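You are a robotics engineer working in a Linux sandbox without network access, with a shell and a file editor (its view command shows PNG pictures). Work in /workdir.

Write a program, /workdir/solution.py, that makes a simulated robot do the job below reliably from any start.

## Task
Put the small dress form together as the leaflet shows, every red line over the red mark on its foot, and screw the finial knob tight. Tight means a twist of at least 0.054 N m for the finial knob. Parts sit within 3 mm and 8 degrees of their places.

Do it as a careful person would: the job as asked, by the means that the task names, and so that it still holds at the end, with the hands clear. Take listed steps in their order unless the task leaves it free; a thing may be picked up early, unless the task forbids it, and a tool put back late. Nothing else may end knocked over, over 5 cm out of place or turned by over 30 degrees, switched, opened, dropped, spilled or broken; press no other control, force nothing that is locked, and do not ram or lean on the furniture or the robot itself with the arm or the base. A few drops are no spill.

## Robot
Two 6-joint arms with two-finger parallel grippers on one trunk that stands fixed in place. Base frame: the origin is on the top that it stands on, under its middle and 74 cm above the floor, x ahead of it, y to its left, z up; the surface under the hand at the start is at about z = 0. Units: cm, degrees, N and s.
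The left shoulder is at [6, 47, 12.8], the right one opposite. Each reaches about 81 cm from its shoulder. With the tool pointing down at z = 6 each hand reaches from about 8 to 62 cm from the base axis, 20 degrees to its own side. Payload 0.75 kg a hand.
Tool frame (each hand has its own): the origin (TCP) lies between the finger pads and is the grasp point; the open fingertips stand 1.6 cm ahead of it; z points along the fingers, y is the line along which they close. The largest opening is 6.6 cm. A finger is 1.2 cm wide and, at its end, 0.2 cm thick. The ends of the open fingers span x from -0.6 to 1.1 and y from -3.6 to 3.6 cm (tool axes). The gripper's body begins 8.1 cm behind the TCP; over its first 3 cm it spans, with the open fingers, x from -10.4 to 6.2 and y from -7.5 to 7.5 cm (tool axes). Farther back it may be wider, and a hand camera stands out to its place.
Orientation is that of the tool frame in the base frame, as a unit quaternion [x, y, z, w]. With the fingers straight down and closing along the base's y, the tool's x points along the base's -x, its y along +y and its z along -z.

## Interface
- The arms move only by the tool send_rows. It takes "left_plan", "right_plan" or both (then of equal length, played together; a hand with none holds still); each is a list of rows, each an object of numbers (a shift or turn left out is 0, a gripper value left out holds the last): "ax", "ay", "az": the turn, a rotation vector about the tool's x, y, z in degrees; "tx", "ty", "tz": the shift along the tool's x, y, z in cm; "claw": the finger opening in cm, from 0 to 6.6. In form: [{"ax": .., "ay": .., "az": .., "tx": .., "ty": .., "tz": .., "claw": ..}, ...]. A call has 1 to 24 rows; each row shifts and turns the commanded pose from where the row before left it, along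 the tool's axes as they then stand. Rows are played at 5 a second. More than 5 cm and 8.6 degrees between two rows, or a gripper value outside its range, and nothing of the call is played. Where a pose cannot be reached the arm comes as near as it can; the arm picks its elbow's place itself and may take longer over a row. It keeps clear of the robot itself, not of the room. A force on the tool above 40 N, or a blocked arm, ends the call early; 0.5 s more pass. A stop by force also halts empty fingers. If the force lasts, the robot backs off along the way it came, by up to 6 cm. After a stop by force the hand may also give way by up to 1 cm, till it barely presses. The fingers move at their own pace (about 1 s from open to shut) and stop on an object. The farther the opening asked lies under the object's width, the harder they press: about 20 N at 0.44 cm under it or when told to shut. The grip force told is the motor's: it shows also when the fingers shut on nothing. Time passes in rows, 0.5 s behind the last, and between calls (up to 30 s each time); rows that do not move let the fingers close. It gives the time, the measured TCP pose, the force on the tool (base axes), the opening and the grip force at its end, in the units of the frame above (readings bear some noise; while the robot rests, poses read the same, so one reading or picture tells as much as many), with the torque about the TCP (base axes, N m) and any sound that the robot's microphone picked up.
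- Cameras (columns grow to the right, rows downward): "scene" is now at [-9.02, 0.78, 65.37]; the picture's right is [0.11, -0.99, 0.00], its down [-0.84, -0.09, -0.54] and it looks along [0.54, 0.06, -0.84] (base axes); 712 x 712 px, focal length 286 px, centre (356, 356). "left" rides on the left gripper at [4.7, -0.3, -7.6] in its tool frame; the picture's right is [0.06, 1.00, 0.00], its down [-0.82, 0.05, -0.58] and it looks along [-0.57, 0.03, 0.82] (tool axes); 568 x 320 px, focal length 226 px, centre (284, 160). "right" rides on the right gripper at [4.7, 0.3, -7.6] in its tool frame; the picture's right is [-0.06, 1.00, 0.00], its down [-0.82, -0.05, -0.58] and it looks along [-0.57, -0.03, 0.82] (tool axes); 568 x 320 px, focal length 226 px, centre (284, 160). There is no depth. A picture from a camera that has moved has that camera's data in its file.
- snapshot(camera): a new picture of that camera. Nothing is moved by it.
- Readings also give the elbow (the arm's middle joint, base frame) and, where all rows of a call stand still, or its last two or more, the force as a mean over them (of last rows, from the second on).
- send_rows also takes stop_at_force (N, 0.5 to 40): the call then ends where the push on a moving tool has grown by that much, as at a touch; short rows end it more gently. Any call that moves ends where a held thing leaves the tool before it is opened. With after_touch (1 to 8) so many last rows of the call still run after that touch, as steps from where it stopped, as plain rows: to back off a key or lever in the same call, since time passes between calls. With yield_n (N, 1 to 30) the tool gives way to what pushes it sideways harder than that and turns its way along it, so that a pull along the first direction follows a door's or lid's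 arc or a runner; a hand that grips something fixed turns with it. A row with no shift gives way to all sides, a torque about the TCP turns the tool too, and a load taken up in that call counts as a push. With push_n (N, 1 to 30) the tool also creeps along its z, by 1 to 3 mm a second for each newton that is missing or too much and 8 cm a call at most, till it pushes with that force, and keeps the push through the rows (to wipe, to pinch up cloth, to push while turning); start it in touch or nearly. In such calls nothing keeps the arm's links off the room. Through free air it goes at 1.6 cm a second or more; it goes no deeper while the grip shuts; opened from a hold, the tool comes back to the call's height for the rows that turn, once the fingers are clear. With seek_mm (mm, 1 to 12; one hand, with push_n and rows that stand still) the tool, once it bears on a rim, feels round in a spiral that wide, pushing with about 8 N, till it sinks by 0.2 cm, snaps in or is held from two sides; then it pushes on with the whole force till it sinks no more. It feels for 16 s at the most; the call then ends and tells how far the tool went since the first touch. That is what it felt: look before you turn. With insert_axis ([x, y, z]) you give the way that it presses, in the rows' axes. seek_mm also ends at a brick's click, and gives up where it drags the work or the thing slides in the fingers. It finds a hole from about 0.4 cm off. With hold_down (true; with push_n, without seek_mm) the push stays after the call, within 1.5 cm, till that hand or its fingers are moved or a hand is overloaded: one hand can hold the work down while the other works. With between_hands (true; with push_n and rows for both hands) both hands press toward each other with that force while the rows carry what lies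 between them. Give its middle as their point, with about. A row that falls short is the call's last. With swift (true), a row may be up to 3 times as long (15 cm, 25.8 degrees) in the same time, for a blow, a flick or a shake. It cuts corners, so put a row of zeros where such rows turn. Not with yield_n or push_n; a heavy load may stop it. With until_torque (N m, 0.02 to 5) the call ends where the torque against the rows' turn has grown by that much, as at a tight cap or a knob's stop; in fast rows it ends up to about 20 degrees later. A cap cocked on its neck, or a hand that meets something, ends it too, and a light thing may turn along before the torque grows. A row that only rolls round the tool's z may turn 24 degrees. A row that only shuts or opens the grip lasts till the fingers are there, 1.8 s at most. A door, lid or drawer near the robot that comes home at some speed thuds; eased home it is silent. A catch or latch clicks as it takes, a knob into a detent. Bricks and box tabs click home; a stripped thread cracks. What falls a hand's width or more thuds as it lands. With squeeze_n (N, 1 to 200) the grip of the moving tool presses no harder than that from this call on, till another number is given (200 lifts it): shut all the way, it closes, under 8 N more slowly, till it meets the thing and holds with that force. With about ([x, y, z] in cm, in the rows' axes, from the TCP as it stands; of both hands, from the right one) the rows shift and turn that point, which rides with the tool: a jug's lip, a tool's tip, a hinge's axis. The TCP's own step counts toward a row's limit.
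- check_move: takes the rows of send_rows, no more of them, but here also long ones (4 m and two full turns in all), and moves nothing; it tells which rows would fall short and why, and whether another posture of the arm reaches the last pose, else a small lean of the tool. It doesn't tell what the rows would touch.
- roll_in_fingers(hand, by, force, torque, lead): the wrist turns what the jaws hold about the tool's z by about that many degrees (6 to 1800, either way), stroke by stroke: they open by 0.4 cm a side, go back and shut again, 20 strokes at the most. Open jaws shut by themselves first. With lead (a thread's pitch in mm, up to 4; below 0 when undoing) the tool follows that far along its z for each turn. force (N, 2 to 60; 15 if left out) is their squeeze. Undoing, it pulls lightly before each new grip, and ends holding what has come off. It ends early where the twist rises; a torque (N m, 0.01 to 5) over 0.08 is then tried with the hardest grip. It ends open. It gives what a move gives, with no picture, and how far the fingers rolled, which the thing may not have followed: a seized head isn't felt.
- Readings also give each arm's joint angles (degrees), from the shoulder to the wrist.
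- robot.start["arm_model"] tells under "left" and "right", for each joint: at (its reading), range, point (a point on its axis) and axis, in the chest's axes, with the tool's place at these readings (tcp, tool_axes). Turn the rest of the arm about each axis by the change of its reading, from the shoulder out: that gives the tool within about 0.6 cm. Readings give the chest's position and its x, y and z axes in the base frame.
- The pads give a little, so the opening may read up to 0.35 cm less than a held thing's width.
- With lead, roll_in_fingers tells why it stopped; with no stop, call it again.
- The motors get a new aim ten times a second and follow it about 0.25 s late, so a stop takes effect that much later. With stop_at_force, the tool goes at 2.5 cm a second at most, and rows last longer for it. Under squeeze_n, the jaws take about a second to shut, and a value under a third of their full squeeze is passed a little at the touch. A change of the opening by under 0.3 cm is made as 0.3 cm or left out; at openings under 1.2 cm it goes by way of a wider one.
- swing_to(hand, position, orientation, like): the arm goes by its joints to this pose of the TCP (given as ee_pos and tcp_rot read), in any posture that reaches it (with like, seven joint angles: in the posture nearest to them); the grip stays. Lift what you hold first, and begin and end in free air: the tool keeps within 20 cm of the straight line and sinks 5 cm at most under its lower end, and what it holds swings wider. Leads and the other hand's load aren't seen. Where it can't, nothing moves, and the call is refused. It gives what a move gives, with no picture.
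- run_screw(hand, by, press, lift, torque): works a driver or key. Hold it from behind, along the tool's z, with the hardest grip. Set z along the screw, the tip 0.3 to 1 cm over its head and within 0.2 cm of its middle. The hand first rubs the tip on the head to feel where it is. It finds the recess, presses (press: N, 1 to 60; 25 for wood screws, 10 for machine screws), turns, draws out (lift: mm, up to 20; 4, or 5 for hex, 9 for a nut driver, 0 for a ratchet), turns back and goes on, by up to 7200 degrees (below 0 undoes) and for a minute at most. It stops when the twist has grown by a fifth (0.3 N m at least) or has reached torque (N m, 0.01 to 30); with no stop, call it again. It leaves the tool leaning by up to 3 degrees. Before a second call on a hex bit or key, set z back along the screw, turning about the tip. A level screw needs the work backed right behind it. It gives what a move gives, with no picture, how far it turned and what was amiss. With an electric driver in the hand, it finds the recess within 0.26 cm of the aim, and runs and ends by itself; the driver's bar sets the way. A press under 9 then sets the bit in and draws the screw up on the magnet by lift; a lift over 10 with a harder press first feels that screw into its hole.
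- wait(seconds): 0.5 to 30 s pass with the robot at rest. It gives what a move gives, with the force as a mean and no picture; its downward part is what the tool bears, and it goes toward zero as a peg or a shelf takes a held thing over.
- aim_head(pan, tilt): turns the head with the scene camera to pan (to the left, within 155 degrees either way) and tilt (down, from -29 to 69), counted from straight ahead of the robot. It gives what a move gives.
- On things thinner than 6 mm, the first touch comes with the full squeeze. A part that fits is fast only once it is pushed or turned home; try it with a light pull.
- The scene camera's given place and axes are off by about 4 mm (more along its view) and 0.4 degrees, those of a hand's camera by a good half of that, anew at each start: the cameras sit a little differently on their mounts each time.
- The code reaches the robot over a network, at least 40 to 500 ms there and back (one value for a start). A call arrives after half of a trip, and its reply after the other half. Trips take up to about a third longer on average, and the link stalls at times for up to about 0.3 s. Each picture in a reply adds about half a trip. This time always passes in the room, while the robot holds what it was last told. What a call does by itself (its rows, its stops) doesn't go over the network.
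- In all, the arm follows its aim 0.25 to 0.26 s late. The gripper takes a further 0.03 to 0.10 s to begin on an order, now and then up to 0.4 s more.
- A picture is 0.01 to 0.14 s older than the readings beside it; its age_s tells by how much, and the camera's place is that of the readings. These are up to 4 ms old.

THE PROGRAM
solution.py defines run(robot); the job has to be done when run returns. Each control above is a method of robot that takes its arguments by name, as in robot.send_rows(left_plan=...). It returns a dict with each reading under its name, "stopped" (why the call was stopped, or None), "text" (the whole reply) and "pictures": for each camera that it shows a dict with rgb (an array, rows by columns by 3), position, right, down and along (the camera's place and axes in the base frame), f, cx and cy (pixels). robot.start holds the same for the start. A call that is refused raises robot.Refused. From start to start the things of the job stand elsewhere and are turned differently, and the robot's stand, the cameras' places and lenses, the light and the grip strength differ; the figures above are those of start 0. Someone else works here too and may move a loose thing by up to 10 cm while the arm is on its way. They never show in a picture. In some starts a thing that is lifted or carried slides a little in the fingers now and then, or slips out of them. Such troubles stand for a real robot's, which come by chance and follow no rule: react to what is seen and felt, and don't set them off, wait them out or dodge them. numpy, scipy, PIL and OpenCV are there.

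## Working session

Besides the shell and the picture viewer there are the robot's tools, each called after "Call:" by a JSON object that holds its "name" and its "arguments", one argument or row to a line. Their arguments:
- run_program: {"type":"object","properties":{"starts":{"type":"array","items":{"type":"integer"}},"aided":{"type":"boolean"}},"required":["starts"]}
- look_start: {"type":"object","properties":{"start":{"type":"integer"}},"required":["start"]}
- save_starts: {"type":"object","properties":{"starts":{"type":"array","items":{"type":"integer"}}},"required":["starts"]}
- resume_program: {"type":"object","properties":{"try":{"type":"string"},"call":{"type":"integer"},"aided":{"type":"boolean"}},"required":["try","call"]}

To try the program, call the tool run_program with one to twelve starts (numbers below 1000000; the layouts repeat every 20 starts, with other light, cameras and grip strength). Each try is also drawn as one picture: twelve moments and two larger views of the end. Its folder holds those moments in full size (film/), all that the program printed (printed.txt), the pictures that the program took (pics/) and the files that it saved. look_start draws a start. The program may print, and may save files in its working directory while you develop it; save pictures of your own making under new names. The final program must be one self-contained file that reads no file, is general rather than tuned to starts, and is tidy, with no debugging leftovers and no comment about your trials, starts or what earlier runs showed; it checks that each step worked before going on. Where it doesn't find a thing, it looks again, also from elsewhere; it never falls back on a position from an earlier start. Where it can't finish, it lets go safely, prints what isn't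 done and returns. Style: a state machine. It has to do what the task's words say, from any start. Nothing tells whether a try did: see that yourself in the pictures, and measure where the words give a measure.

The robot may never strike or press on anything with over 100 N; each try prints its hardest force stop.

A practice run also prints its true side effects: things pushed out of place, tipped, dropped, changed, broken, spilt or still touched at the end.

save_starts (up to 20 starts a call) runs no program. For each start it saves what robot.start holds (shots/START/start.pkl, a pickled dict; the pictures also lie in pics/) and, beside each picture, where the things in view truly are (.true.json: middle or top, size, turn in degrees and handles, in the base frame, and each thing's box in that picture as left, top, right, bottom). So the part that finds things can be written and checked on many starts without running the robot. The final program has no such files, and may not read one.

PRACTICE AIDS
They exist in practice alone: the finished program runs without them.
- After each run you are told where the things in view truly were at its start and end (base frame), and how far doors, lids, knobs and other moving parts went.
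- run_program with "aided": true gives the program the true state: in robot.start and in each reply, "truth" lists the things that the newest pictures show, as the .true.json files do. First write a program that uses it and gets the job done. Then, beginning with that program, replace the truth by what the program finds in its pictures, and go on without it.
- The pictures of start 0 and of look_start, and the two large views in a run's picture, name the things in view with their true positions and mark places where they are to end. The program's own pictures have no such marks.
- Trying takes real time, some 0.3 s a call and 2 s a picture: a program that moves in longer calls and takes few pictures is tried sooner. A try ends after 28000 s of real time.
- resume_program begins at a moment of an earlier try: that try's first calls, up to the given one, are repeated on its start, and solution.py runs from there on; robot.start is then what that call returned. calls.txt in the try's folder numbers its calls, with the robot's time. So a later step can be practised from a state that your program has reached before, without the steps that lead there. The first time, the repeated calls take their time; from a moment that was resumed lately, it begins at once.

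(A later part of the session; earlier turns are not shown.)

```bash
cd /workdir; cat src/k_plans.py src/f_parts.py
```

```text
# ----------------------------------------------------------------------------
# Planning: which hand takes a part how, and where to
# ----------------------------------------------------------------------------

FINGER_ROOM = 1.5  # how much wider than the part the fingers come to it
BACK_OFF = 3.5  # the straight last stretch to a grip
HOVER = 1.5  # between peg and socket where the carrying ends
EXTRA_MOVE = 2.5  # the cost of putting a part down and taking it up again
SITE_ROOM = 12.5  # what the gripper needs beside the tall form


@dataclass
class Move:
    name: str
    arm: Arm
    grip: np.ndarray  # the tool's pose in the part's frame
    pinch: Pinch
    target: np.ndarray
    fits: bool  # whether it goes on the form, or else on the board


class Grips:
    """All the ways to take a part that lies as it does now."""

    def __init__(self, part, place):
        self.part, self.pinches, poses = part, [], []
        for pinch in part.pinches:
            first = bearing(place[2, :2]) if pinch.sides == ROUND and tilt_of(place) > 5 else 0
            for side in range(pinch.sides):
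                for tilt in range(-pinch.most_tilt, pinch.most_tilt + 1, 15):
                    depth = pinch.depth - 0.45 * abs(np.sin(np.radians(tilt)))
                    poses.append(shift(z=pinch.height) @ pointing(first + 360 * side / pinch.sides, tilt)
                                 @ shift(-pinch.across, 0, depth - FINGERTIP[2]))
                    self.pinches.append(pinch)
        self.poses = np.array(poses)

    def costs(self, rig, arm, places, lift, tilt_cost=1 / 30):
        """For each place and grip, how awkward it is; infinite where it can't be done."""
        tools = np.array(places)[:, None] @ self.poses
        costs = np.full(tools.shape[:2], np.inf)
        parked = PARKED[rig.other(arm).side]
        for pinch in self.part.pinches:
            chosen = (tools[..., 2, 2] < -0.45) & (abs(tools[..., 2, 1]) < 0.3)
            chosen &= np.array([other is pinch for other in self.pinches])
            tool = tools[chosen]
            joints = arm.joints_to(np.array([tool, tool @ shift(z=-BACK_OFF), shift(z=lift) @ tool]))
            margin = np.where(abs(joints - joints[0]).max((0, 2)) < 30, joint_margin(joints).min(0), 0)
            gap = np.zeros(len(tool))
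            opening = min(pinch.width + FINGER_ROOM, FULL_OPENING)
            gap[margin > 2] = rig.clearance(arm, joints[:2, margin > 2], opening, [self.part.name], parked).min(0)
            cost = (pinch.cost + tilt_cost * np.degrees(np.arccos(np.minimum(-tool[:, 2, 2], 1)))
                    + 3 * abs(tool[:, 2, 1]) + 4 / np.maximum(margin, 1) + 0.4 / np.maximum(gap + 0.3, 0.1))
            costs[chosen] = np.where(gap > 0.05, cost, np.inf)
        return costs


def board_spots(rig, rim):
    """Points on the board that keep rim from its edges."""
    xs, ys = (np.linspace(rim - half, half - rim, int(half)) for half in BOARD_SIZE[:2] / 2)
    return carry(rig.belief.place("board"), [(x, y, BOARD_SIZE[2]) for x in xs for y in ys])


def outline_of(rig, name):
    return carry(rig.belief.place(name), KIT[name].shape.skin)[:, :2]


def gaps_to(rig, name, spots):
    """How far upright lines through spots are from a part."""
    return cdist(spots[:, :2], outline_of(rig, name)).min(1)


def track_gaps(rig, points, spots):
    """For each spot and point, the gap that the foot leaves when it slides to that spot."""
    start = rig.belief.place("foot")[:2, 3]
    ways, points = spots[:, None, :2] - start, points[:, :2] - start
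    shares = np.clip((ways * points).sum(-1) / ((ways ** 2).sum(-1) + 1e-6), 0, 1)
    return norm(points - shares[..., None] * ways) - KIT["foot"].radius


def crowds(rig, name, spots):
    """Whether a loose part would be in the way of a form at spots, or the form in the way to it."""
    middle = carry(rig.belief.place(name), KIT[name].middle)
    late = ORDER.index(name) > ORDER.index("hip")
    return ((track_gaps(rig, outline_of(rig, name), spots).min(1) < 0.9)
            | (late & (norm((spots - middle)[:, :2]) < SITE_ROOM)))


def track(rig, site):
    """Poses of the foot on its way to site."""
    foot = rig.belief.place("foot")
    return [nudged(foot, share * offset(site, foot)) for share in np.linspace(0, 1, 7)]


def choose_site(rig):
    """A pose for the foot, where one hand can work the knob from above and the other can watch."""
    foot = rig.belief.place("foot")
    grips = Grips(KIT["foot"], foot)
    spots = board_spots(rig, KIT["foot"].radius + 0.7)
    crowding = sum(EXTRA_MOVE * crowds(rig, name, spots) + 4 / (gaps_to(rig, name, spots) + 1) for name in ORDER[1:])
    best = np.inf, None, None
    for arm in rig.arms.values():
        watcher = SHOULDERS[rig.other(arm).side]
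        tops = np.array([shift(*spot) @ shift(z=31.5) @ pointing(bearing(spot - SHOULDERS[arm.side]), 0)
                         for spot in spots])
        margin = joint_margin(arm.joints_to(tops))
        costs = np.where(margin > 3, crowding + norm((spots - watcher)[:, :2]) / 5 + 20 / np.maximum(margin, 1), np.inf)
        spot = spots[costs.argmin()]
        swivel = wrap(bearing(watcher - spot) + 90 - yaw_of(foot), 180)
        site = shift(*spot) @ turn(2, yaw_of(foot) + swivel)
        cost = costs.min() + min(grips.costs(rig, arm, [foot], 0).min(), 4 * EXTRA_MOVE)
        if cost < best[0]:
            best = cost, arm, site
    if best[1] is None:
        raise Trouble("there is no place to build on")
    return best[1:]


def plan_slide(rig, arm, site):
    """The grip on the foot's peg by which it is drawn to site; it is too heavy to be carried."""
    grips = Grips(KIT["foot"], rig.belief.place("foot"))
    costs = grips.costs(rig, arm, track(rig, site), 0).max(0)
    if not np.isfinite(costs.min()):
        raise Trouble("the foot cannot be drawn to its place")
    return Move("foot", arm, grips.poses[costs.argmin()], grips.pinches[costs.argmin()], site, False)


def free_spots(rig, name, site):
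    """A few spots on the board, well apart, where a part can wait."""
    part = KIT[name]
    spots = board_spots(rig, part.radius + 0.7)
    gaps = np.min([gaps_to(rig, other, spots) for other in rig.found - {name}]
                  + [track_gaps(rig, spots, site[None, :3, 3])[0]], axis=0) - part.radius
    gaps = np.minimum(gaps, norm((spots - site[:3, 3])[:, :2]) - SITE_ROOM + 1)
    reach = np.max([norm((spots - shoulder)[:, :2]) for shoulder in SHOULDERS.values()], axis=0)
    costs = np.where(gaps > 1.5, 6 / np.maximum(gaps, 1) + np.maximum(reach - 52, 0) / 6, np.inf)
    chosen = []
    while len(chosen) < 8 and np.isfinite(costs.min()):
        chosen.append((spots[costs.argmin()], 1 / gaps[costs.argmin()]))
        costs[norm(spots - chosen[-1][0]) < 6] = np.inf
    return chosen


def seat_of(rig, name):
    """The pose that a part is to have on its carrier."""
    part = KIT[name]
    carrier = rig.belief.place(part.carrier) @ shift(z=part.seat)
    astray = wrap(yaw_of(carrier) - yaw_of(rig.belief.place("foot")))
    return levelled(carrier) @ turn(2, -np.clip(astray, -1, 1))


def last_costs(rig, arm, grips):
    """The poses in which the part may end, and the costs of bringing it there with each grip."""
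    part = grips.part
    seats = [seat_of(rig, part.name) @ turn(2, 360 * k / part.symmetry) for k in range(part.symmetry)]
    if part.pinches[0].sides == ROUND:
        seats = [seats[0] @ turn(2, angle) for angle in range(0, 360, 45)]
    costs = grips.costs(rig, arm, seats, part.sink + HOVER, 1 / 12)
    tools = np.array(seats)[:, None] @ grips.poses
    sight = unit((seats[0][:3, 3] - SHOULDERS[rig.other(arm).side]) * (1, 1, 0))
    costs += 1.5 * (1 - abs(tools[..., :3, 1] @ sight))
    costs[:, [pinch is not part.pinches[0] for pinch in grips.pinches]] = np.inf
    if part.pinches[0].sides == ROUND:
        costs[tools[..., 2, 2] > -0.999] = np.inf
    return seats, costs


def plan_move(rig, name, builder, site, clear_only=False):
    """The first of the few moves that bring a part to its place, or only out of the way."""
    part, place = KIT[name], rig.belief.place(name)
    grips = Grips(part, place)
    arms = list(rig.arms.values())
    ends, end_costs = last_costs(rig, builder, grips) if not clear_only else (None, None)
    here = [grips.costs(rig, arm, [place], 3)[0] for arm in arms]
    direct = np.inf if clear_only else here[arms.index(builder)] + end_costs
    if np.min(direct) > 2 * EXTRA_MOVE:
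        spots = free_spots(rig, name, site)
        for rests in ([np.eye(4)], [np.eye(4), *lying_rests(part, place)]):
            stops = [shift(*spot) @ turn(2, angle) @ rest for spot, _ in spots
                     for angle in range(0, 360, 45) for rest in rests]
            if not stops:
                break
            tolls = EXTRA_MOVE + np.repeat([toll for _, toll in spots], len(stops) // len(spots))
            costs = [grips.costs(rig, arm, stops, 3) for arm in arms]
            if clear_only:
                onward = np.array([0 if tilt_of(stop) < 1 else np.inf for stop in stops])
                onward = onward + np.minimum(costs[arms.index(builder)].min(1), 2 * EXTRA_MOVE)
            else:
                onward = (costs[arms.index(builder)] + end_costs.min(0)).min(1)
            for _ in range(2):
                leaving = [(cost + (tolls + onward)[:, None]).min(0) for cost in costs]
                onward = np.min([onward] + [(cost + rest).min(1) for cost, rest in zip(costs, leaving)], axis=0)
            totals = np.array([first + cost + (tolls + onward)[:, None] for first, cost in zip(here, costs)])
            if totals.min() < np.min(direct):
                hand, stop, grip = np.unravel_index(totals.argmin(), totals.shape)
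                return Move(name, arms[hand], grips.poses[grip], grips.pinches[grip], stops[stop], False)
            if np.isfinite(np.min(direct)):
                break
    if not np.isfinite(np.min(direct)):
        raise Trouble(f"no hand can bring the {name} to its place")
    end, grip = np.unravel_index(direct.argmin(), direct.shape)
    return Move(name, builder, grips.poses[grip], grips.pinches[grip], ends[end], True)


def plan_set_down(rig, move, site):
    """A place on the board for the part in the hand, upright if that can be done."""
    part, place = KIT[move.name], rig.belief.place(move.name)
    grips = Grips(part, place)
    grips.poses, grips.pinches = inverse(rig.belief.values[move.name])[None], [move.pinch]
    spots = free_spots(rig, move.name, site)
    for rest in (np.eye(4), *lying_rests(part, place)):
        stops = [shift(*spot) @ turn(2, angle) @ rest for spot, _ in spots for angle in range(0, 360, 30)]
        costs = grips.costs(rig, move.arm, stops, 3)[:, 0] if stops else [np.inf]
        if np.isfinite(np.min(costs)):
            return Move(move.name, move.arm, grips.poses[0], move.pinch, stops[np.argmin(costs)], False)
    raise Trouble(f"there is no room to put the {move.name} down")


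def lying_rests(part, place):
    """A round part on its side, with the same side up as now."""
    if part.pinches[-1].sides != ROUND:
        return []
    tilt = min(part.shape.rests, key=lambda tilt: abs(tilt - 90))
    rot = turn(1, -tilt) @ turn(2, -bearing(place[2, :2]))
    skin = carry(rot, part.shape.skin)
    return [shift(-skin[:, 0].mean(), 0, -skin[:, 2].min()) @ rot]
# ----------------------------------------------------------------------------
# The kit, the work board and the gripper
# ----------------------------------------------------------------------------

PEG_HALF, PEG_HEIGHT, CHAMFER, SOCKET_HALF = 0.6, 1.2, 0.15, 0.64
BOARD_SIZE, GRID = np.array([80.0, 32.0, 0.9]), 5
FINGERTIP = np.array([0.37, 0.0, 1.6])  # midway between the fingers' end edges
LEAFLET_CORNERS = np.array([(-21, 0), (21, 0), (21, 30.5), (-21, 30.5)])
LEAFLET_LEAN = 30
FULL_OPENING = 6.6
ROUND = 24

# Cuts through the torso: height, half width, depth in front, depth behind, swell of the bust.
TORSO = np.array([
    (0.0, 4.15, 2.54, 2.75, 0.00), (0.7, 4.27, 2.65, 2.88, 0.00), (1.4, 4.29, 2.65, 2.90, 0.00),
    (2.1, 4.27, 2.63, 2.88, 0.00), (3.0, 4.17, 2.58, 2.81, 0.00), (4.0, 3.96, 2.46, 2.65, 0.00),
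    (4.8, 3.79, 2.42, 2.55, 0.00), (5.6, 3.46, 2.29, 2.33, 0.00), (6.5, 3.16, 2.16, 2.11, 0.00),
    (7.4, 2.96, 2.06, 1.95, 0.00), (8.2, 3.09, 2.18, 2.04, 0.02), (9.0, 3.24, 2.34, 2.11, 0.16),
    (9.7, 3.38, 2.53, 2.19, 0.39), (10.3, 3.47, 2.66, 2.26, 0.60), (10.9, 3.56, 2.65, 2.34, 0.64),
    (11.6, 3.67, 2.49, 2.36, 0.42), (12.1, 3.89, 2.43, 2.35, 0.21), (12.6, 4.09, 2.31, 2.27, 0.04),
    (13.1, 4.26, 2.11, 2.15, 0.00), (13.5, 4.26, 1.96, 2.05, 0.00), (13.9, 3.78, 1.77, 1.88, 0.00),
    (14.3, 3.08, 1.59, 1.68, 0.00), (14.7, 2.24, 1.44, 1.49, 0.00), (15.0, 1.28, 1.34, 1.32, 0.00)])
TORSO_CUT = PchipInterpolator(TORSO[:, 0], TORSO[:, 1:].T, axis=1)


def section_shape(low, high):
    def surface(angle, z):
        width, front, back, swell = TORSO_CUT(low + z)
        x, y = np.cos(angle), np.sin(angle)
        front = front + swell * np.exp(-((abs(x) - 0.42) / 0.35) ** 2)
        return np.stack(np.broadcast_arrays(width * x, np.where(y < 0, front, back) * y, z), -1)

    height = high - low
    shape = Shape(height + PEG_HEIGHT)
    shape.add_solid(surface(ANGLES, np.linspace(0, height, 25)[:, None]))
    shape.add_peg(PEG_HALF, height, shape.height, CHAMFER)
    shape.add_socket(SOCKET_HALF, 0, -1)
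    z = np.linspace(0.2, height - 0.2, 16)
    for degrees in (-90, -120, -60, 0, 60, 120, 180):
        angle = np.radians(degrees)
        points = surface(angle, z)
        normals = unit(np.cross(surface(angle + 0.01, z) - points, surface(angle, z + 0.01) - points))
        shape.add_line(points + 0.02 * normals, normals, RED_LINE if degrees == -90 else DARK_LINE)
    return shape


def foot_shape():
    shape = Shape(2.8)
    dome = [(5.53, 0.99), (3.6, 1.35), (2.6, 1.51), (0.9, 1.6)]
    shape.add_lathe([(5.56, 0), (5.6, 0.7), dome[0]], dome)
    shape.add_peg(PEG_HALF, 1.6, 2.8, CHAMFER)
    for x in (-0.15, 0, 0.15):
        shape.add_line(between((x, -2.2, 1.63), (x, -5.2, 1.21), 12), UP, CREASE if x else RED_LINE)
    return shape


def column_shape():
    shape = Shape(7.8)
    shape.add_lathe([(1.59, 0), (1.61, 1.0), (1.08, 1.85), (0.95, 2.46), (0.95, 4.37), (1.29, 5.0), (1.3, 5.6)])
    shape.add_peg(PEG_HALF, 5.6, 7.8, CHAMFER)
    shape.add_socket(SOCKET_HALF, 0, -1)
    return shape


def cage_shape():
    shape = Shape(4.2)
    shape.add_solid([ring(1, z) * (4.05, 2.58, 1) for z in np.linspace(3.21, 4.19, 5)])
    shape.add_socket(SOCKET_HALF, 4.19, 1)
    shape.add_socket(SOCKET_HALF, 3.21, -1)
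    shape.add_line(ring(1, 0.08) * (4.41, 2.9, 1), 0 * UP, DARK_LINE)
    for angle in np.radians(np.arange(0, 360, 36)):
        way = np.array([np.cos(angle), np.sin(angle), 1])
        shape.add_line(between(way * (4.38, 2.88, 0.3), way * (3.81, 2.34, 3.2), 6), 0 * UP, DARK_LINE)
    return shape


def neck_shape():
    shape = Shape(3.2)
    shape.add_lathe([(1.34, 0), (1.22, 2.0)], [(1.3, 2.0), (1.3, 2.2)])
    shape.add_lathe([(0.28, 2.2), (0.28, 3.1), (0.18, 3.2)])
    shape.add_socket(SOCKET_HALF, 0, -1)
    return shape


def knob_shape():
    shape = Shape(2.57)
    shape.add_lathe([(1.19, 0), (1.3, 0.14), (1.32, 1.1), (1.24, 1.38)], [(1.24, 1.38), (0.58, 1.71)],
                    [(0.58, 1.71), (0.66, 1.99), (0.62, 2.13), (0.24, 2.48), (0.02, 2.57)])
    return shape


def beyond_board(points):
    """How far points (board frame) lie outside the board's outline."""
    return (abs(points[..., :2]) - BOARD_SIZE[:2] / 2).max(-1)


def board_shape():
    shape = Shape(BOARD_SIZE[2])
    top = shape.height
    for x in range(-39, 37, GRID):
        shape.add_line(between((x, -15, top), (x, 15, top), 45), UP, LIGHT_LINE)
    for y in range(-15, 16, GRID):
        shape.add_line(between((-39, y, top), (39, y, top), 117), UP, LIGHT_LINE)
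    return shape


def leaflet_shape():
    """The frames of its panels, and its edges. It leans back from its bottom edge."""
    shape = Shape(LAYER)

    def add(a, b, kind):
        points = between((a[0], 0, a[1]), (b[0], 0, b[1]), int(norm(np.subtract(a, b))))
        shape.add_line(carry(turn(0, -LEAFLET_LEAN), points), 0 * UP, kind)

    for z in (0.85, 9.6, 18.45, 27.4):
        add((-20, z), (20, z), DARK_LINE)
    for x, low, high in ((-20, 1, 27), (-10, 1, 27), (0, 10, 27), (5, 1, 9), (10, 10, 27), (20, 1, 27)):
        add((x, low), (x, high), DARK_LINE)
    for a, b in zip(LEAFLET_CORNERS, np.roll(LEAFLET_CORNERS, 1, 0)):
        add(a, b, CREASE)
    return shape


def finger_corners(opening, sign):
    """Along one finger's outline: outer root, outer tip, both inner tips, inner root."""
    corners = np.array([(1.62, 1.77, -2.1), (0.86, 0.16, 1.6), (0.86, 0.0, 1.6),
                        (-0.12, 0.0, 1.6), (-1.78, 0.47, -3.1)])
    return (corners + (0, opening / 2, 0)) * (1, sign, 1)


def fingers_shape(opening):
    shape = Shape(LAYER)
    for sign in (1, -1):
        corners = finger_corners(opening, sign)
        for k, count in ((0, 16), (2, 6), (3, 16)):
            shape.add_line(between(corners[k], corners[k + 1], count)[::-sign], 0 * UP, OUTLINE)
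    return shape


def hand_balls(opening):
    """Balls (x, y, z, radius) that enclose the gripper, in the tool frame."""
    finger = [(0.37, 0.1, 1.15, 0.48), (0.35, 0.45, 0.2, 0.9), (0.25, 0.9, -1.5, 1.5),
              (0.1, 1.3, -3.5, 2.3), (0.1, 1.6, -6.0, 3.1)]
    balls = [(x, sign * (opening / 2 + y), z, r) for x, y, z, r in finger for sign in (1, -1)]
    balls += [(0, y, -10.0, 3.3) for y in (-5.2, -2.6, 0, 2.6, 5.2)]
    balls += [(4.9, 0, -8.0, 2.0), (-8.0, 0, -11.0, 3.8), (-4.0, 0, -12.5, 2.8),
              (0, 0, -14.5, 3.6), (0, 0, -18.5, 4.0)]
    return np.array(balls)


@dataclass
class Pinch:
    """A place on a part's axis where the fingers can take it."""
    height: float
    width: float
    depth: float  # how far the fingertips go past it when they come along the axis
    sides: int  # from how many sides
    most_tilt: int  # from the axis
    across: float = FINGERTIP[0]  # where it lies along the tool's x
    cost: float = 0.0


@dataclass
class Part:
    name: str
    shape: Shape
    colour: tuple
    pinches: list
    carrier: str  # the part whose peg or stud it goes on
    seat: float  # the height of its underside on that part
    symmetry: int = 1  # how many turns about its axis fit alike
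    sink: float = PEG_HEIGHT  # how far it goes down over the peg
    mouth: float = 0.0  # the height of its socket's mouth

    @cached_property
    def radius(self):
        return float(norm(self.shape.skin[:, :2]).max())

    @cached_property
    def middle(self):
        return UP * self.shape.height / 2

    @cached_property
    def postures(self):
        """The poses in which it may lie over the origin, as far as they look different."""
        rounded = self.symmetry >= 4 or self.name == "foot"
        rests = [tilt for tilt in self.shape.rests if tilt <= 180 or not rounded]
        return [turn(2, yaw) @ self.shape.resting(tilt) for tilt in rests
                for yaw in range(0, 1 if rounded and tilt % 180 == 0 else 360, 15)]

    def spins(self, place):
        """The turns about its axis that only its peg, socket or red mark tell apart."""
        if self.name == "foot":
            return range(0, 360, 15)
        if self.name == "column" or self.name == "neck" and tilt_of(place) > 45:
            return range(0, 90, 18)
        return range(0, 360 // self.symmetry, 180)


def make_kit():
    def peg(base):
        return Pinch(base + PEG_HEIGHT / 2, 2 * PEG_HALF, 0.35, 4, 60)

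    def section(name, low, high, carrier, seat):
        return Part(name, section_shape(low, high), (132, 125, 103), [peg(high - low)], carrier, seat)

    black, wood, grey, brown = (58, 58, 56), (122, 100, 69), (94, 91, 80), (76, 57, 42)
    shaft = Pinch(3.4, 1.9, 0.8, ROUND, 135, cost=2)
    parts = [Part("foot", foot_shape(), black, [peg(1.6)], "board", BOARD_SIZE[2]),
             Part("column", column_shape(), wood, [Pinch(6.6, 2 * PEG_HALF, 0.55, 4, 60), shaft], "foot", 1.6, 4),
             Part("hem cage", cage_shape(), black, [Pinch(3.7, 5.16, 0.45, 2, 45)], "column", 2.4, 2, 2.2, 3.2),
             section("hip", 0.0, 4.0, "column", 6.6),
             section("waist", 4.0, 7.4, "hip", 4.0),
             section("bust", 7.4, 11.6, "waist", 3.4),
             section("shoulder", 11.6, 15.0, "bust", 4.2),
             Part("neck", neck_shape(), grey, [Pinch(1.3, 2.55, 0.8, ROUND, 180)], "shoulder", 3.4, 4),
             Part("knob", knob_shape(), brown, [Pinch(1.0, 2.64, 0.7, ROUND, 180, across=0)],
                  "neck", 2.26, ROUND, 0.94)]
    return {part.name: part for part in parts}


KIT = make_kit()
ORDER = list(KIT)
BOARD, LEAFLET = board_shape(), leaflet_shape()
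```

```bash
cd /workdir; cat src/g_arm.py src/e_belief.py src/d_kinematics.py src/a_geometry.py
```

```text
# ----------------------------------------------------------------------------
# Driving one arm
# ----------------------------------------------------------------------------

# Degrees by which a joint trails its command: friction, and sag for each cm of lever.
FRICTION = np.array([0.15, 0.05, 0.3, 0.08, 0.17, 0.1])
FRICTION_BY_LEVER = np.array([0, 0.017, 0, 0, 0, 0])
SAG_BY_LEVER = np.array([0, 0.031, 0.009, 0.14, 0.02, 0])
LEAST_STEP = np.array([0.03, 0.03, 0.04, 0.08, 0.07, 0.15])
ROWS_PER_CALL = 24


class Trouble(Exception):
    """A step did not go as it should."""


def tool_reading(reply, side):
    return pose(Rotation.from_quat(reply[side + "_tcp_rot"]).as_matrix(), reply[side + "_ee_pos"])


def row_between(before, after):
    step = inverse(before) @ after
    values = np.r_[step[:3, 3], Rotation.from_matrix(step[:3, :3]).as_rotvec(degrees=True)]
    return dict(zip(("tx", "ty", "tz", "ax", "ay", "az"), map(float, values)))


class Arm:
    """Moves an arm through joint angles as they are read, leading each joint by its lag.

    The lag is a sag plus friction against the last motion; both are refined from the readings.
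    """

    def __init__(self, rig, side):
        self.rig, self.side = rig, side
        self.opening = FULL_OPENING
        self.held = None
        self.command = None
        self.lag = np.zeros((6, 2))
        self.lag_doubt = np.tile(np.diag([0.2, 0.04]) ** 2, (6, 1, 1))

    @property
    def joints(self):
        return self.rig.belief.joints[self.side]

    @property
    def tool(self):
        return self.rig.belief.place(self.side)

    def joints_to(self, tool):
        """The readings at which the tool truly is at these poses."""
        belief = self.rig.belief
        return joints_for(self.side, inverse(belief.stand(self.side)) @ tool) - belief.errors(self.side)

    def frames(self, joints):
        belief = self.rig.belief
        stand = belief.stand(self.side)
        return [stand @ frame for frame in link_frames(self.side, joints + belief.errors(self.side))]

    def balls(self, joints, opening=None):
        """Middles and radii of balls round the arm and its load, or round the empty arm so far open."""
        frames = self.frames(joints)
        hand = hand_balls(opening or self.opening)
        if self.held and not opening:
            load = carry(self.rig.belief.values[self.held], KIT[self.held].shape.skin)
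            hand = np.r_[hand, np.c_[load, np.full(len(load), 0.05)]]
        tool, elbow, wrist = frames[-1], frames[1][..., None, :3, 3], frames[2][..., None, :3, 3]
        middles = hand[:, :3] @ np.swapaxes(tool[..., :3, :3], -1, -2) + tool[..., None, :3, 3]
        t = np.linspace(0, 1, 7)[:, None]
        limbs = [elbow + t * (wrist - elbow), elbow + t[1:4] * (SHOULDERS[self.side] - elbow)]
        return np.concatenate([*limbs, middles], -2), np.r_[[4.2] * 10, hand[:, 3]]

    def lowest(self, joints):
        middles, radii = self.balls(joints)
        return (middles[..., 2] - radii).min(-1)

    def take_command(self):
        """Has the robot take a known command, from which later rows are counted."""
        command = self.joints + self.lead(self.joints, 0)
        tool = tool_at(self.side, command)
        self.rig.call("swing_to", hand=self.side, position=tool[:3, 3].tolist(),
                      orientation=Rotation.from_matrix(tool[:3, :3]).as_quat().tolist())
        self.command = command

    def send(self, rows, **options):
        reply = self.rig.call("send_rows", **{self.side + "_plan": rows}, **options)
        if reply["stopped"]:
            self.command = None
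            raise Trouble(f"the {self.side} arm was {reply['stopped']}")
        return reply

    def lead(self, joints, way):
        levers = leverage(self.side, joints)
        friction = FRICTION + FRICTION_BY_LEVER * abs(levers)
        return self.lag[:, 0] - SAG_BY_LEVER * levers + way * (friction + self.lag[:, 1])

    def drive(self, path, learn=True, ease=1):
        """Plays ease rows for each of these joint angles. Nothing is learnt from moves in touch."""
        if self.command is None:
            self.take_command()
        before, way = self.joints, np.zeros(6)
        last, commands = before, []
        for joints in path:
            moves = abs(joints - last) > LEAST_STEP
            way, last = np.where(moves, np.sign(joints - last), way), np.where(moves, joints, last)
            commands.append(joints + self.lead(joints, way))
        poses = [tool_at(self.side, self.command)]
        for command in commands:
            step = offset(tool_at(self.side, command), poses[-1])
            parts = int(max(norm(step[:3]) / 4.8, norm(step[3:]) / 8.4)) + ease
            poses += [nudged(poses[-1], step * k / parts) for k in range(1, parts + 1)]
        rows = list(map(row_between, poses, poses[1:]))
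        for k in range(0, len(rows), ROWS_PER_CALL):
            self.send(rows[k:k + ROWS_PER_CALL])
        self.command = commands[-1]
        if learn:
            self.learn_lag(path[-1] - self.joints, way, abs(path[-1] - before).sum())

    def learn_lag(self, shortfall, way, travel):
        self.lag[:, 0] *= np.exp(-travel / 150)
        self.lag_doubt[:, 0, 0] += (0.04 + 0.002 * min(travel, 60)) ** 2
        for k in np.flatnonzero(way):
            row = np.array([1, way[k]])
            shared = self.lag_doubt[k] @ row
            gain = shared / (row @ shared + 0.08 ** 2)
            self.lag[k] += gain * np.clip(shortfall[k], -0.6, 0.6)
            self.lag_doubt[k] -= np.outer(gain, shared)

    def paced(self, path, speed):
        """Rows along a dense path that gather speed (cm a row) and ease off again."""
        tips = tool_at(self.side, path)[:, :3, 3]
        turned = abs(np.diff(path, axis=0))
        along = np.r_[0, np.cumsum(np.maximum(norm(np.diff(tips, axis=0)), 0.5 * norm(turned)))]
        ends = [0.0]
        while 2 * ends[-1] < along[-1] or len(ends) == 1:
            ends.append(ends[-1] + min(speed, 0.25 * 2 ** (len(ends) - 1)))
        ends = np.array(ends)
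        stations = np.r_[ends[1:], 2 * ends[-1] - ends[-2::-1]] * along[-1] / (2 * ends[-1])
        return np.transpose([np.interp(stations, along, column) for column in path.T])

    def straight(self, tool, speed=1.5, learn=True):
        start = self.tool
        step = offset(tool, start)
        path = self.joints_to(np.array([nudged(start, step * t) for t in np.linspace(0, 1, 12)]))
        if joint_margin(path[-1]) < -6 or abs(np.diff(path, axis=0)).max() > 20:
            raise Trouble(f"the {self.side} arm cannot go straight there")
        self.drive(self.paced(path, speed), learn)

    def miss(self, tool, point=FINGERTIP):
        """How far a point of the tool is from where it would be at this pose, and the angles."""
        now = self.tool
        return np.r_[carry(now, point) - carry(tool, point), offset(now, tool)[3:]]

    def settle(self, tool, within, point=FINGERTIP, tries=6):
        """Corrects until the point is within so much sideways, in height and in angle."""
        for attempt in range(tries):
            miss = self.miss(tool, point)
            if (np.array([norm(miss[:2]), abs(miss[2]), norm(miss[3:])]) < within).all():
                return
            if attempt > 1 and norm(miss[:3]) > 0.6:
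                raise Trouble(f"the {self.side} hand is held back")
            self.drive([self.joints_to(tool)], ease=3)

    def travel(self, goal, speed=3.5):
        """Goes round whatever is in the way to these joint angles."""
        stops = self.rig.route(self, goal)
        path = np.concatenate([np.linspace(a, b, 30) for a, b in zip(stops, stops[1:])])
        self.drive(self.paced(path, speed))

    def roll(self, angle, pace):
        """Turns the last joint alone to angle, by pace degrees a row. Gives the twist at the end."""
        if self.command is None:
            self.take_command()
        by = angle - self.command[5]
        count = min(int(abs(by) / pace) + 1, ROWS_PER_CALL - 2)
        reply = self.send([{"az": float(by / count)}] * count + [{}, {}])
        self.command[5] = angle
        return -float(self.tool[:3, 2] @ reply[self.side + "_wrist_torque"])

    def claw(self, opening, squeeze=200):
        self.send([{"claw": float(min(opening, FULL_OPENING))}, {}], squeeze_n=squeeze)
# ----------------------------------------------------------------------------
# One Kalman filter over the arms' calibration, the cameras and all things
# ----------------------------------------------------------------------------

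JOINT_PLAY = np.array([0.05, 0.07, 0.07, 0.35, 0.15, 0.2])


def axes_of(T):
    return np.kron(np.eye(2), T[:3, :3])


class Belief:
    """Named frames, each relative to the base or to a parent frame.

    The frames "left" and "right" are the tools. They follow from the joint readings,
    the arm's stand, the joints' constant errors and their play.
    """

    def __init__(self):
        self.slots, self.values, self.parents, self.joints = {}, {}, {}, {}
        self.covariance = np.zeros((0, 0))
        for side in SIDES:
            self.reset(side + " stand", shift(*SHOULDERS[side]), spread(0.5, 0.7))
            self.reset(side + " errors", np.zeros(6), 2.0 ** 2 * np.eye(6))
            self.reset(side + " play", np.zeros(6), np.diag(JOINT_PLAY ** 2))

    def reset(self, name, value, covariance, parent=None):
        if name not in self.slots:
            self.slots[name] = slice(len(self.covariance), len(self.covariance) + 6)
            self.covariance = np.pad(self.covariance, (0, 6))
        slot = self.slots[name]
        self.covariance[slot] = self.covariance[:, slot] = 0
        self.covariance[slot, slot] = covariance
        self.values[name], self.parents[name] = value, parent

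    def loosen(self, name, covariance):
        self.covariance[self.slots[name], self.slots[name]] += covariance

    def attach(self, name, parent):
        """Lets a frame ride on another parent from now on, where it is."""
        self.values[name], rows = self.relation(name, parent)
        change = np.eye(len(self.covariance))
        change[self.slots[name]] = rows
        self.covariance = change @ self.covariance @ change.T
        self.parents[name] = parent

    def read_joints(self, side, joints):
        """Takes a reading. The farther the arm has gone, the less is known of its play."""
        kept = np.exp(-abs(joints - self.joints.get(side, joints)).sum() / 20)
        slot = self.slots[side + " play"]
        self.covariance[slot] *= kept
        self.covariance[:, slot] *= kept
        self.covariance[slot, slot] += (1 - kept ** 2) * np.diag(JOINT_PLAY ** 2)
        self.values[side + " play"] *= kept
        self.joints[side] = joints

    def stand(self, side):
        return self.values[side + " stand"] @ shift(*-SHOULDERS[side])

    def errors(self, side):
        return self.values[side + " errors"] + self.values[side + " play"]

    def locate(self, name):
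        """A frame's pose in the base frame, and how it changes with the state."""
        rows = np.zeros((6, len(self.covariance)))
        if name is None:
            return np.eye(4), rows
        if name in SIDES:
            stand, joints = self.stand(name), self.joints[name] + self.errors(name)
            place = stand @ tool_at(name, joints)
            rows[:, self.slots[name + " stand"]] = lever(place[:3, 3] - carry(stand, SHOULDERS[name]))
            for part in (" errors", " play"):
                rows[:, self.slots[name + part]] = axes_of(stand) @ jacobian(name, joints)
            return place, rows
        base, base_rows = self.locate(self.parents[name])
        place = base @ self.values[name]
        rows[:, self.slots[name]] = axes_of(base)
        return place, rows + lever(place[:3, 3] - base[:3, 3]) @ base_rows

    def relation(self, name, reference):
        place, rows = self.locate(name)
        base, base_rows = self.locate(reference)
        rows = rows - lever(place[:3, 3] - base[:3, 3]) @ base_rows
        return inverse(base) @ place, axes_of(base).T @ rows

    def place(self, name, reference=None):
        return self.relation(name, reference)[0]

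    def expect(self, name, reference):
        """A frame's pose relative to another, with its covariance."""
        place, rows = self.relation(name, reference)
        return place, rows @ self.covariance @ rows.T

    def absorb(self, name, camera, fit, floor):
        """Takes in what a camera has measured of a frame, but no finer than floor."""
        soften = np.linalg.inv(np.eye(6) + fit.information @ floor)
        self.update(name, camera, fit.pose, soften @ fit.information, soften @ fit.pull)

    def insist(self, name, reference, place, covariance):
        """Takes in that a frame is at about this pose, as contact demands."""
        self.update(name, reference, place, np.linalg.inv(covariance), np.zeros(6))

    def update(self, name, reference, place, information, pull):
        expected, rows = self.relation(name, reference)
        shared = self.covariance @ rows.T
        gain = shared @ np.linalg.inv(np.eye(6) + information @ rows @ shared)
        self.covariance -= gain @ information @ shared.T
        self.covariance = (self.covariance + self.covariance.T) / 2
        step = gain @ (pull + information @ offset(place, expected))
        for other, slot in self.slots.items():
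            value = self.values[other]
            self.values[other] = nudged(value, step[slot]) if value.ndim == 2 else value + step[slot]
# ----------------------------------------------------------------------------
# Arm kinematics. Joints: waist, shoulder, elbow, forearm roll, wrist pitch, wrist roll
# ----------------------------------------------------------------------------

SIDES = ("left", "right")
SHOULDERS = {"left": np.array([6.0, 47.0, 12.8]), "right": np.array([6.0, -47.0, 12.8])}
UPPER_ARM, FOREARM, HAND = 30.594, 30.0, 19.97
JOINT_AXES = (2, 1, 1, 2, 1, 2)
LINKS = (0.0, UPPER_ARM, FOREARM, 0.0, 0.0, HAND)
# Narrower than the joints' ranges: the arm stays bent and the wrist off its singularity.
JOINT_MIN = np.array([-150.0, -45.0, 24.0, -150.0, 12.0, -168.0])
JOINT_MAX = np.array([150.0, 77.0, 155.0, 150.0, 120.0, 168.0])


def turns(axis, degrees):
    """A stack of turns about one axis."""
    c, s = np.cos(np.radians(degrees)), np.sin(np.radians(degrees))
    i, j = (axis + 1) % 3, (axis + 2) % 3
    out = np.zeros(np.shape(degrees) + (4, 4))
    out[..., axis, axis] = out[..., 3, 3] = 1
    out[..., i, i], out[..., i, j], out[..., j, i], out[..., j, j] = c, -s, s, c
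    return out


def link_frames(side, joints):
    """The frame at the far end of each link; the last is the tool's. Takes stacks, too."""
    frames, frame = [], shift(*SHOULDERS[side])
    for k, (axis, length) in enumerate(zip(JOINT_AXES, LINKS)):
        frame = frame @ turns(axis, joints[..., k]) @ shift(z=length)
        frames.append(frame)
    return frames


def tool_at(side, joints):
    return link_frames(side, joints)[-1]


def joints_for(side, tool):
    """Joint angles, elbow up, for tool poses. Out of reach the arm is stretched."""
    wrist = tool[..., :3, 3] - HAND * tool[..., :3, 2] - SHOULDERS[side]
    span = norm(wrist)
    waist = np.degrees(np.arctan2(wrist[..., 1], wrist[..., 0]))
    lean = np.degrees(np.arctan2(norm(wrist[..., :2]), wrist[..., 2]))

    def corner(near, far):
        return np.degrees(np.arccos(np.clip((near ** 2 + span ** 2 - far ** 2) / (2 * near * span), -1, 1)))

    shoulder, forearm = lean - corner(UPPER_ARM, FOREARM), lean + corner(FOREARM, UPPER_ARM)
    rest = turns(1, -forearm) @ turns(2, -waist) @ tool
    return np.stack([waist, shoulder, forearm - shoulder,
                     np.degrees(np.arctan2(rest[..., 1, 2], rest[..., 0, 2])),
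                     np.degrees(np.arccos(np.clip(rest[..., 2, 2], -1, 1))),
                     np.degrees(np.arctan2(rest[..., 2, 1], -rest[..., 2, 0]))], -1)


def joint_margin(joints):
    return np.minimum(joints - JOINT_MIN, JOINT_MAX - joints).min(-1)


def jacobian(side, joints):
    """Maps joint steps to the tool's pose step."""
    frames = link_frames(side, joints)
    pivots = [SHOULDERS[side]] + [frame[:3, 3] for frame in frames[:-1]]
    axes = np.array([frame[:3, axis] for frame, axis in zip(frames, JOINT_AXES)])
    return np.r_[np.radians(np.cross(axes, frames[-1][:3, 3] - pivots)).T, axes.T]


def leverage(side, joints):
    """The levers (cm) by which the arm's weight turns each joint."""
    frames = link_frames(side, joints + np.r_[np.zeros((1, 6)), np.eye(6)])
    elbow, wrist, tool = (frames[k][:, 2, 3] for k in (1, 2, 5))
    heights = 0.31 * elbow + 0.52 * wrist + 0.17 * tool
    return np.degrees(heights[0] - heights[1:])


def pointing(azimuth, tilt):
    """A tool that leans from straight down toward azimuth, its camera trailing."""
    return turn(2, azimuth) @ turn(1, 180 - tilt)
import itertools
from dataclasses import dataclass
from enum import Enum
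from functools import cached_property

import cv2
import numpy as np
from scipy.interpolate import PchipInterpolator
from scipy.sparse.csgraph import dijkstra
from scipy.spatial.distance import cdist
from scipy.spatial.transform import Rotation

# ----------------------------------------------------------------------------
# Rigid poses (4 x 4 matrices, cm and degrees)
# ----------------------------------------------------------------------------

UP = np.array([0.0, 0.0, 1.0])


def pose(rot=None, pos=(0.0, 0.0, 0.0)):
    out = np.eye(4)
    if rot is not None:
        out[:3, :3] = rot
    out[:3, 3] = pos
    return out


def shift(x=0.0, y=0.0, z=0.0):
    return pose(pos=(x, y, z))


def turn(axis, degrees):
    """The pose that turns about the x, y or z axis (0, 1 or 2)."""
    c, s = np.cos(np.radians(degrees)), np.sin(np.radians(degrees))
    i, j = (axis + 1) % 3, (axis + 2) % 3
    out = np.eye(4)
    out[i, i], out[i, j], out[j, i], out[j, j] = c, -s, s, c
    return out


def inverse(T):
    return pose(T[:3, :3].T, -T[:3, :3].T @ T[:3, 3])


def carry(T, points):
    return np.asarray(points) @ T[:3, :3].T + T[:3, 3]


def nudged(T, step):
    """T shifted by step[:3] and turned about its origin by step[3:] (outer axes)."""
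    rot = cv2.Rodrigues(np.radians(np.asarray(step[3:], float)))[0]
    return pose(rot @ T[:3, :3], T[:3, 3] + step[:3])


def offset(T, ref):
    """The step that nudges ref into T."""
    rot = Rotation.from_matrix(T[:3, :3] @ ref[:3, :3].T)
    return np.r_[T[:3, 3] - ref[:3, 3], rot.as_rotvec(degrees=True)]


def norm(v):
    return np.linalg.norm(v, axis=-1)


def unit(v):
    return v / np.maximum(norm(v), 1e-9)[..., None]


def wrap(degrees, period=360.0):
    return (degrees + period / 2) % period - period / 2


def bearing(v):
    return float(np.degrees(np.arctan2(v[1], v[0])))


def tilt_of(T):
    return float(np.degrees(np.arccos(np.clip(T[2, 2], -1, 1))))


def yaw_of(T):
    return bearing((T[0, 0] + T[1, 1], T[1, 0] - T[0, 1]))


def levelled(T):
    return shift(*T[:3, 3]) @ turn(2, yaw_of(T))


def spread(cm, degrees):
    """A pose covariance from standard deviations (one number or three of each)."""
    return np.diag(np.r_[np.broadcast_to(cm, 3), np.broadcast_to(degrees, 3)] ** 2.0)


def lever(arm):
    """Maps a pose step to the step of a point at arm from the origin."""
    out = np.eye(6)
    out[:3, 3:] = np.radians(np.cross(np.eye(3), arm).T)
    return out
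```

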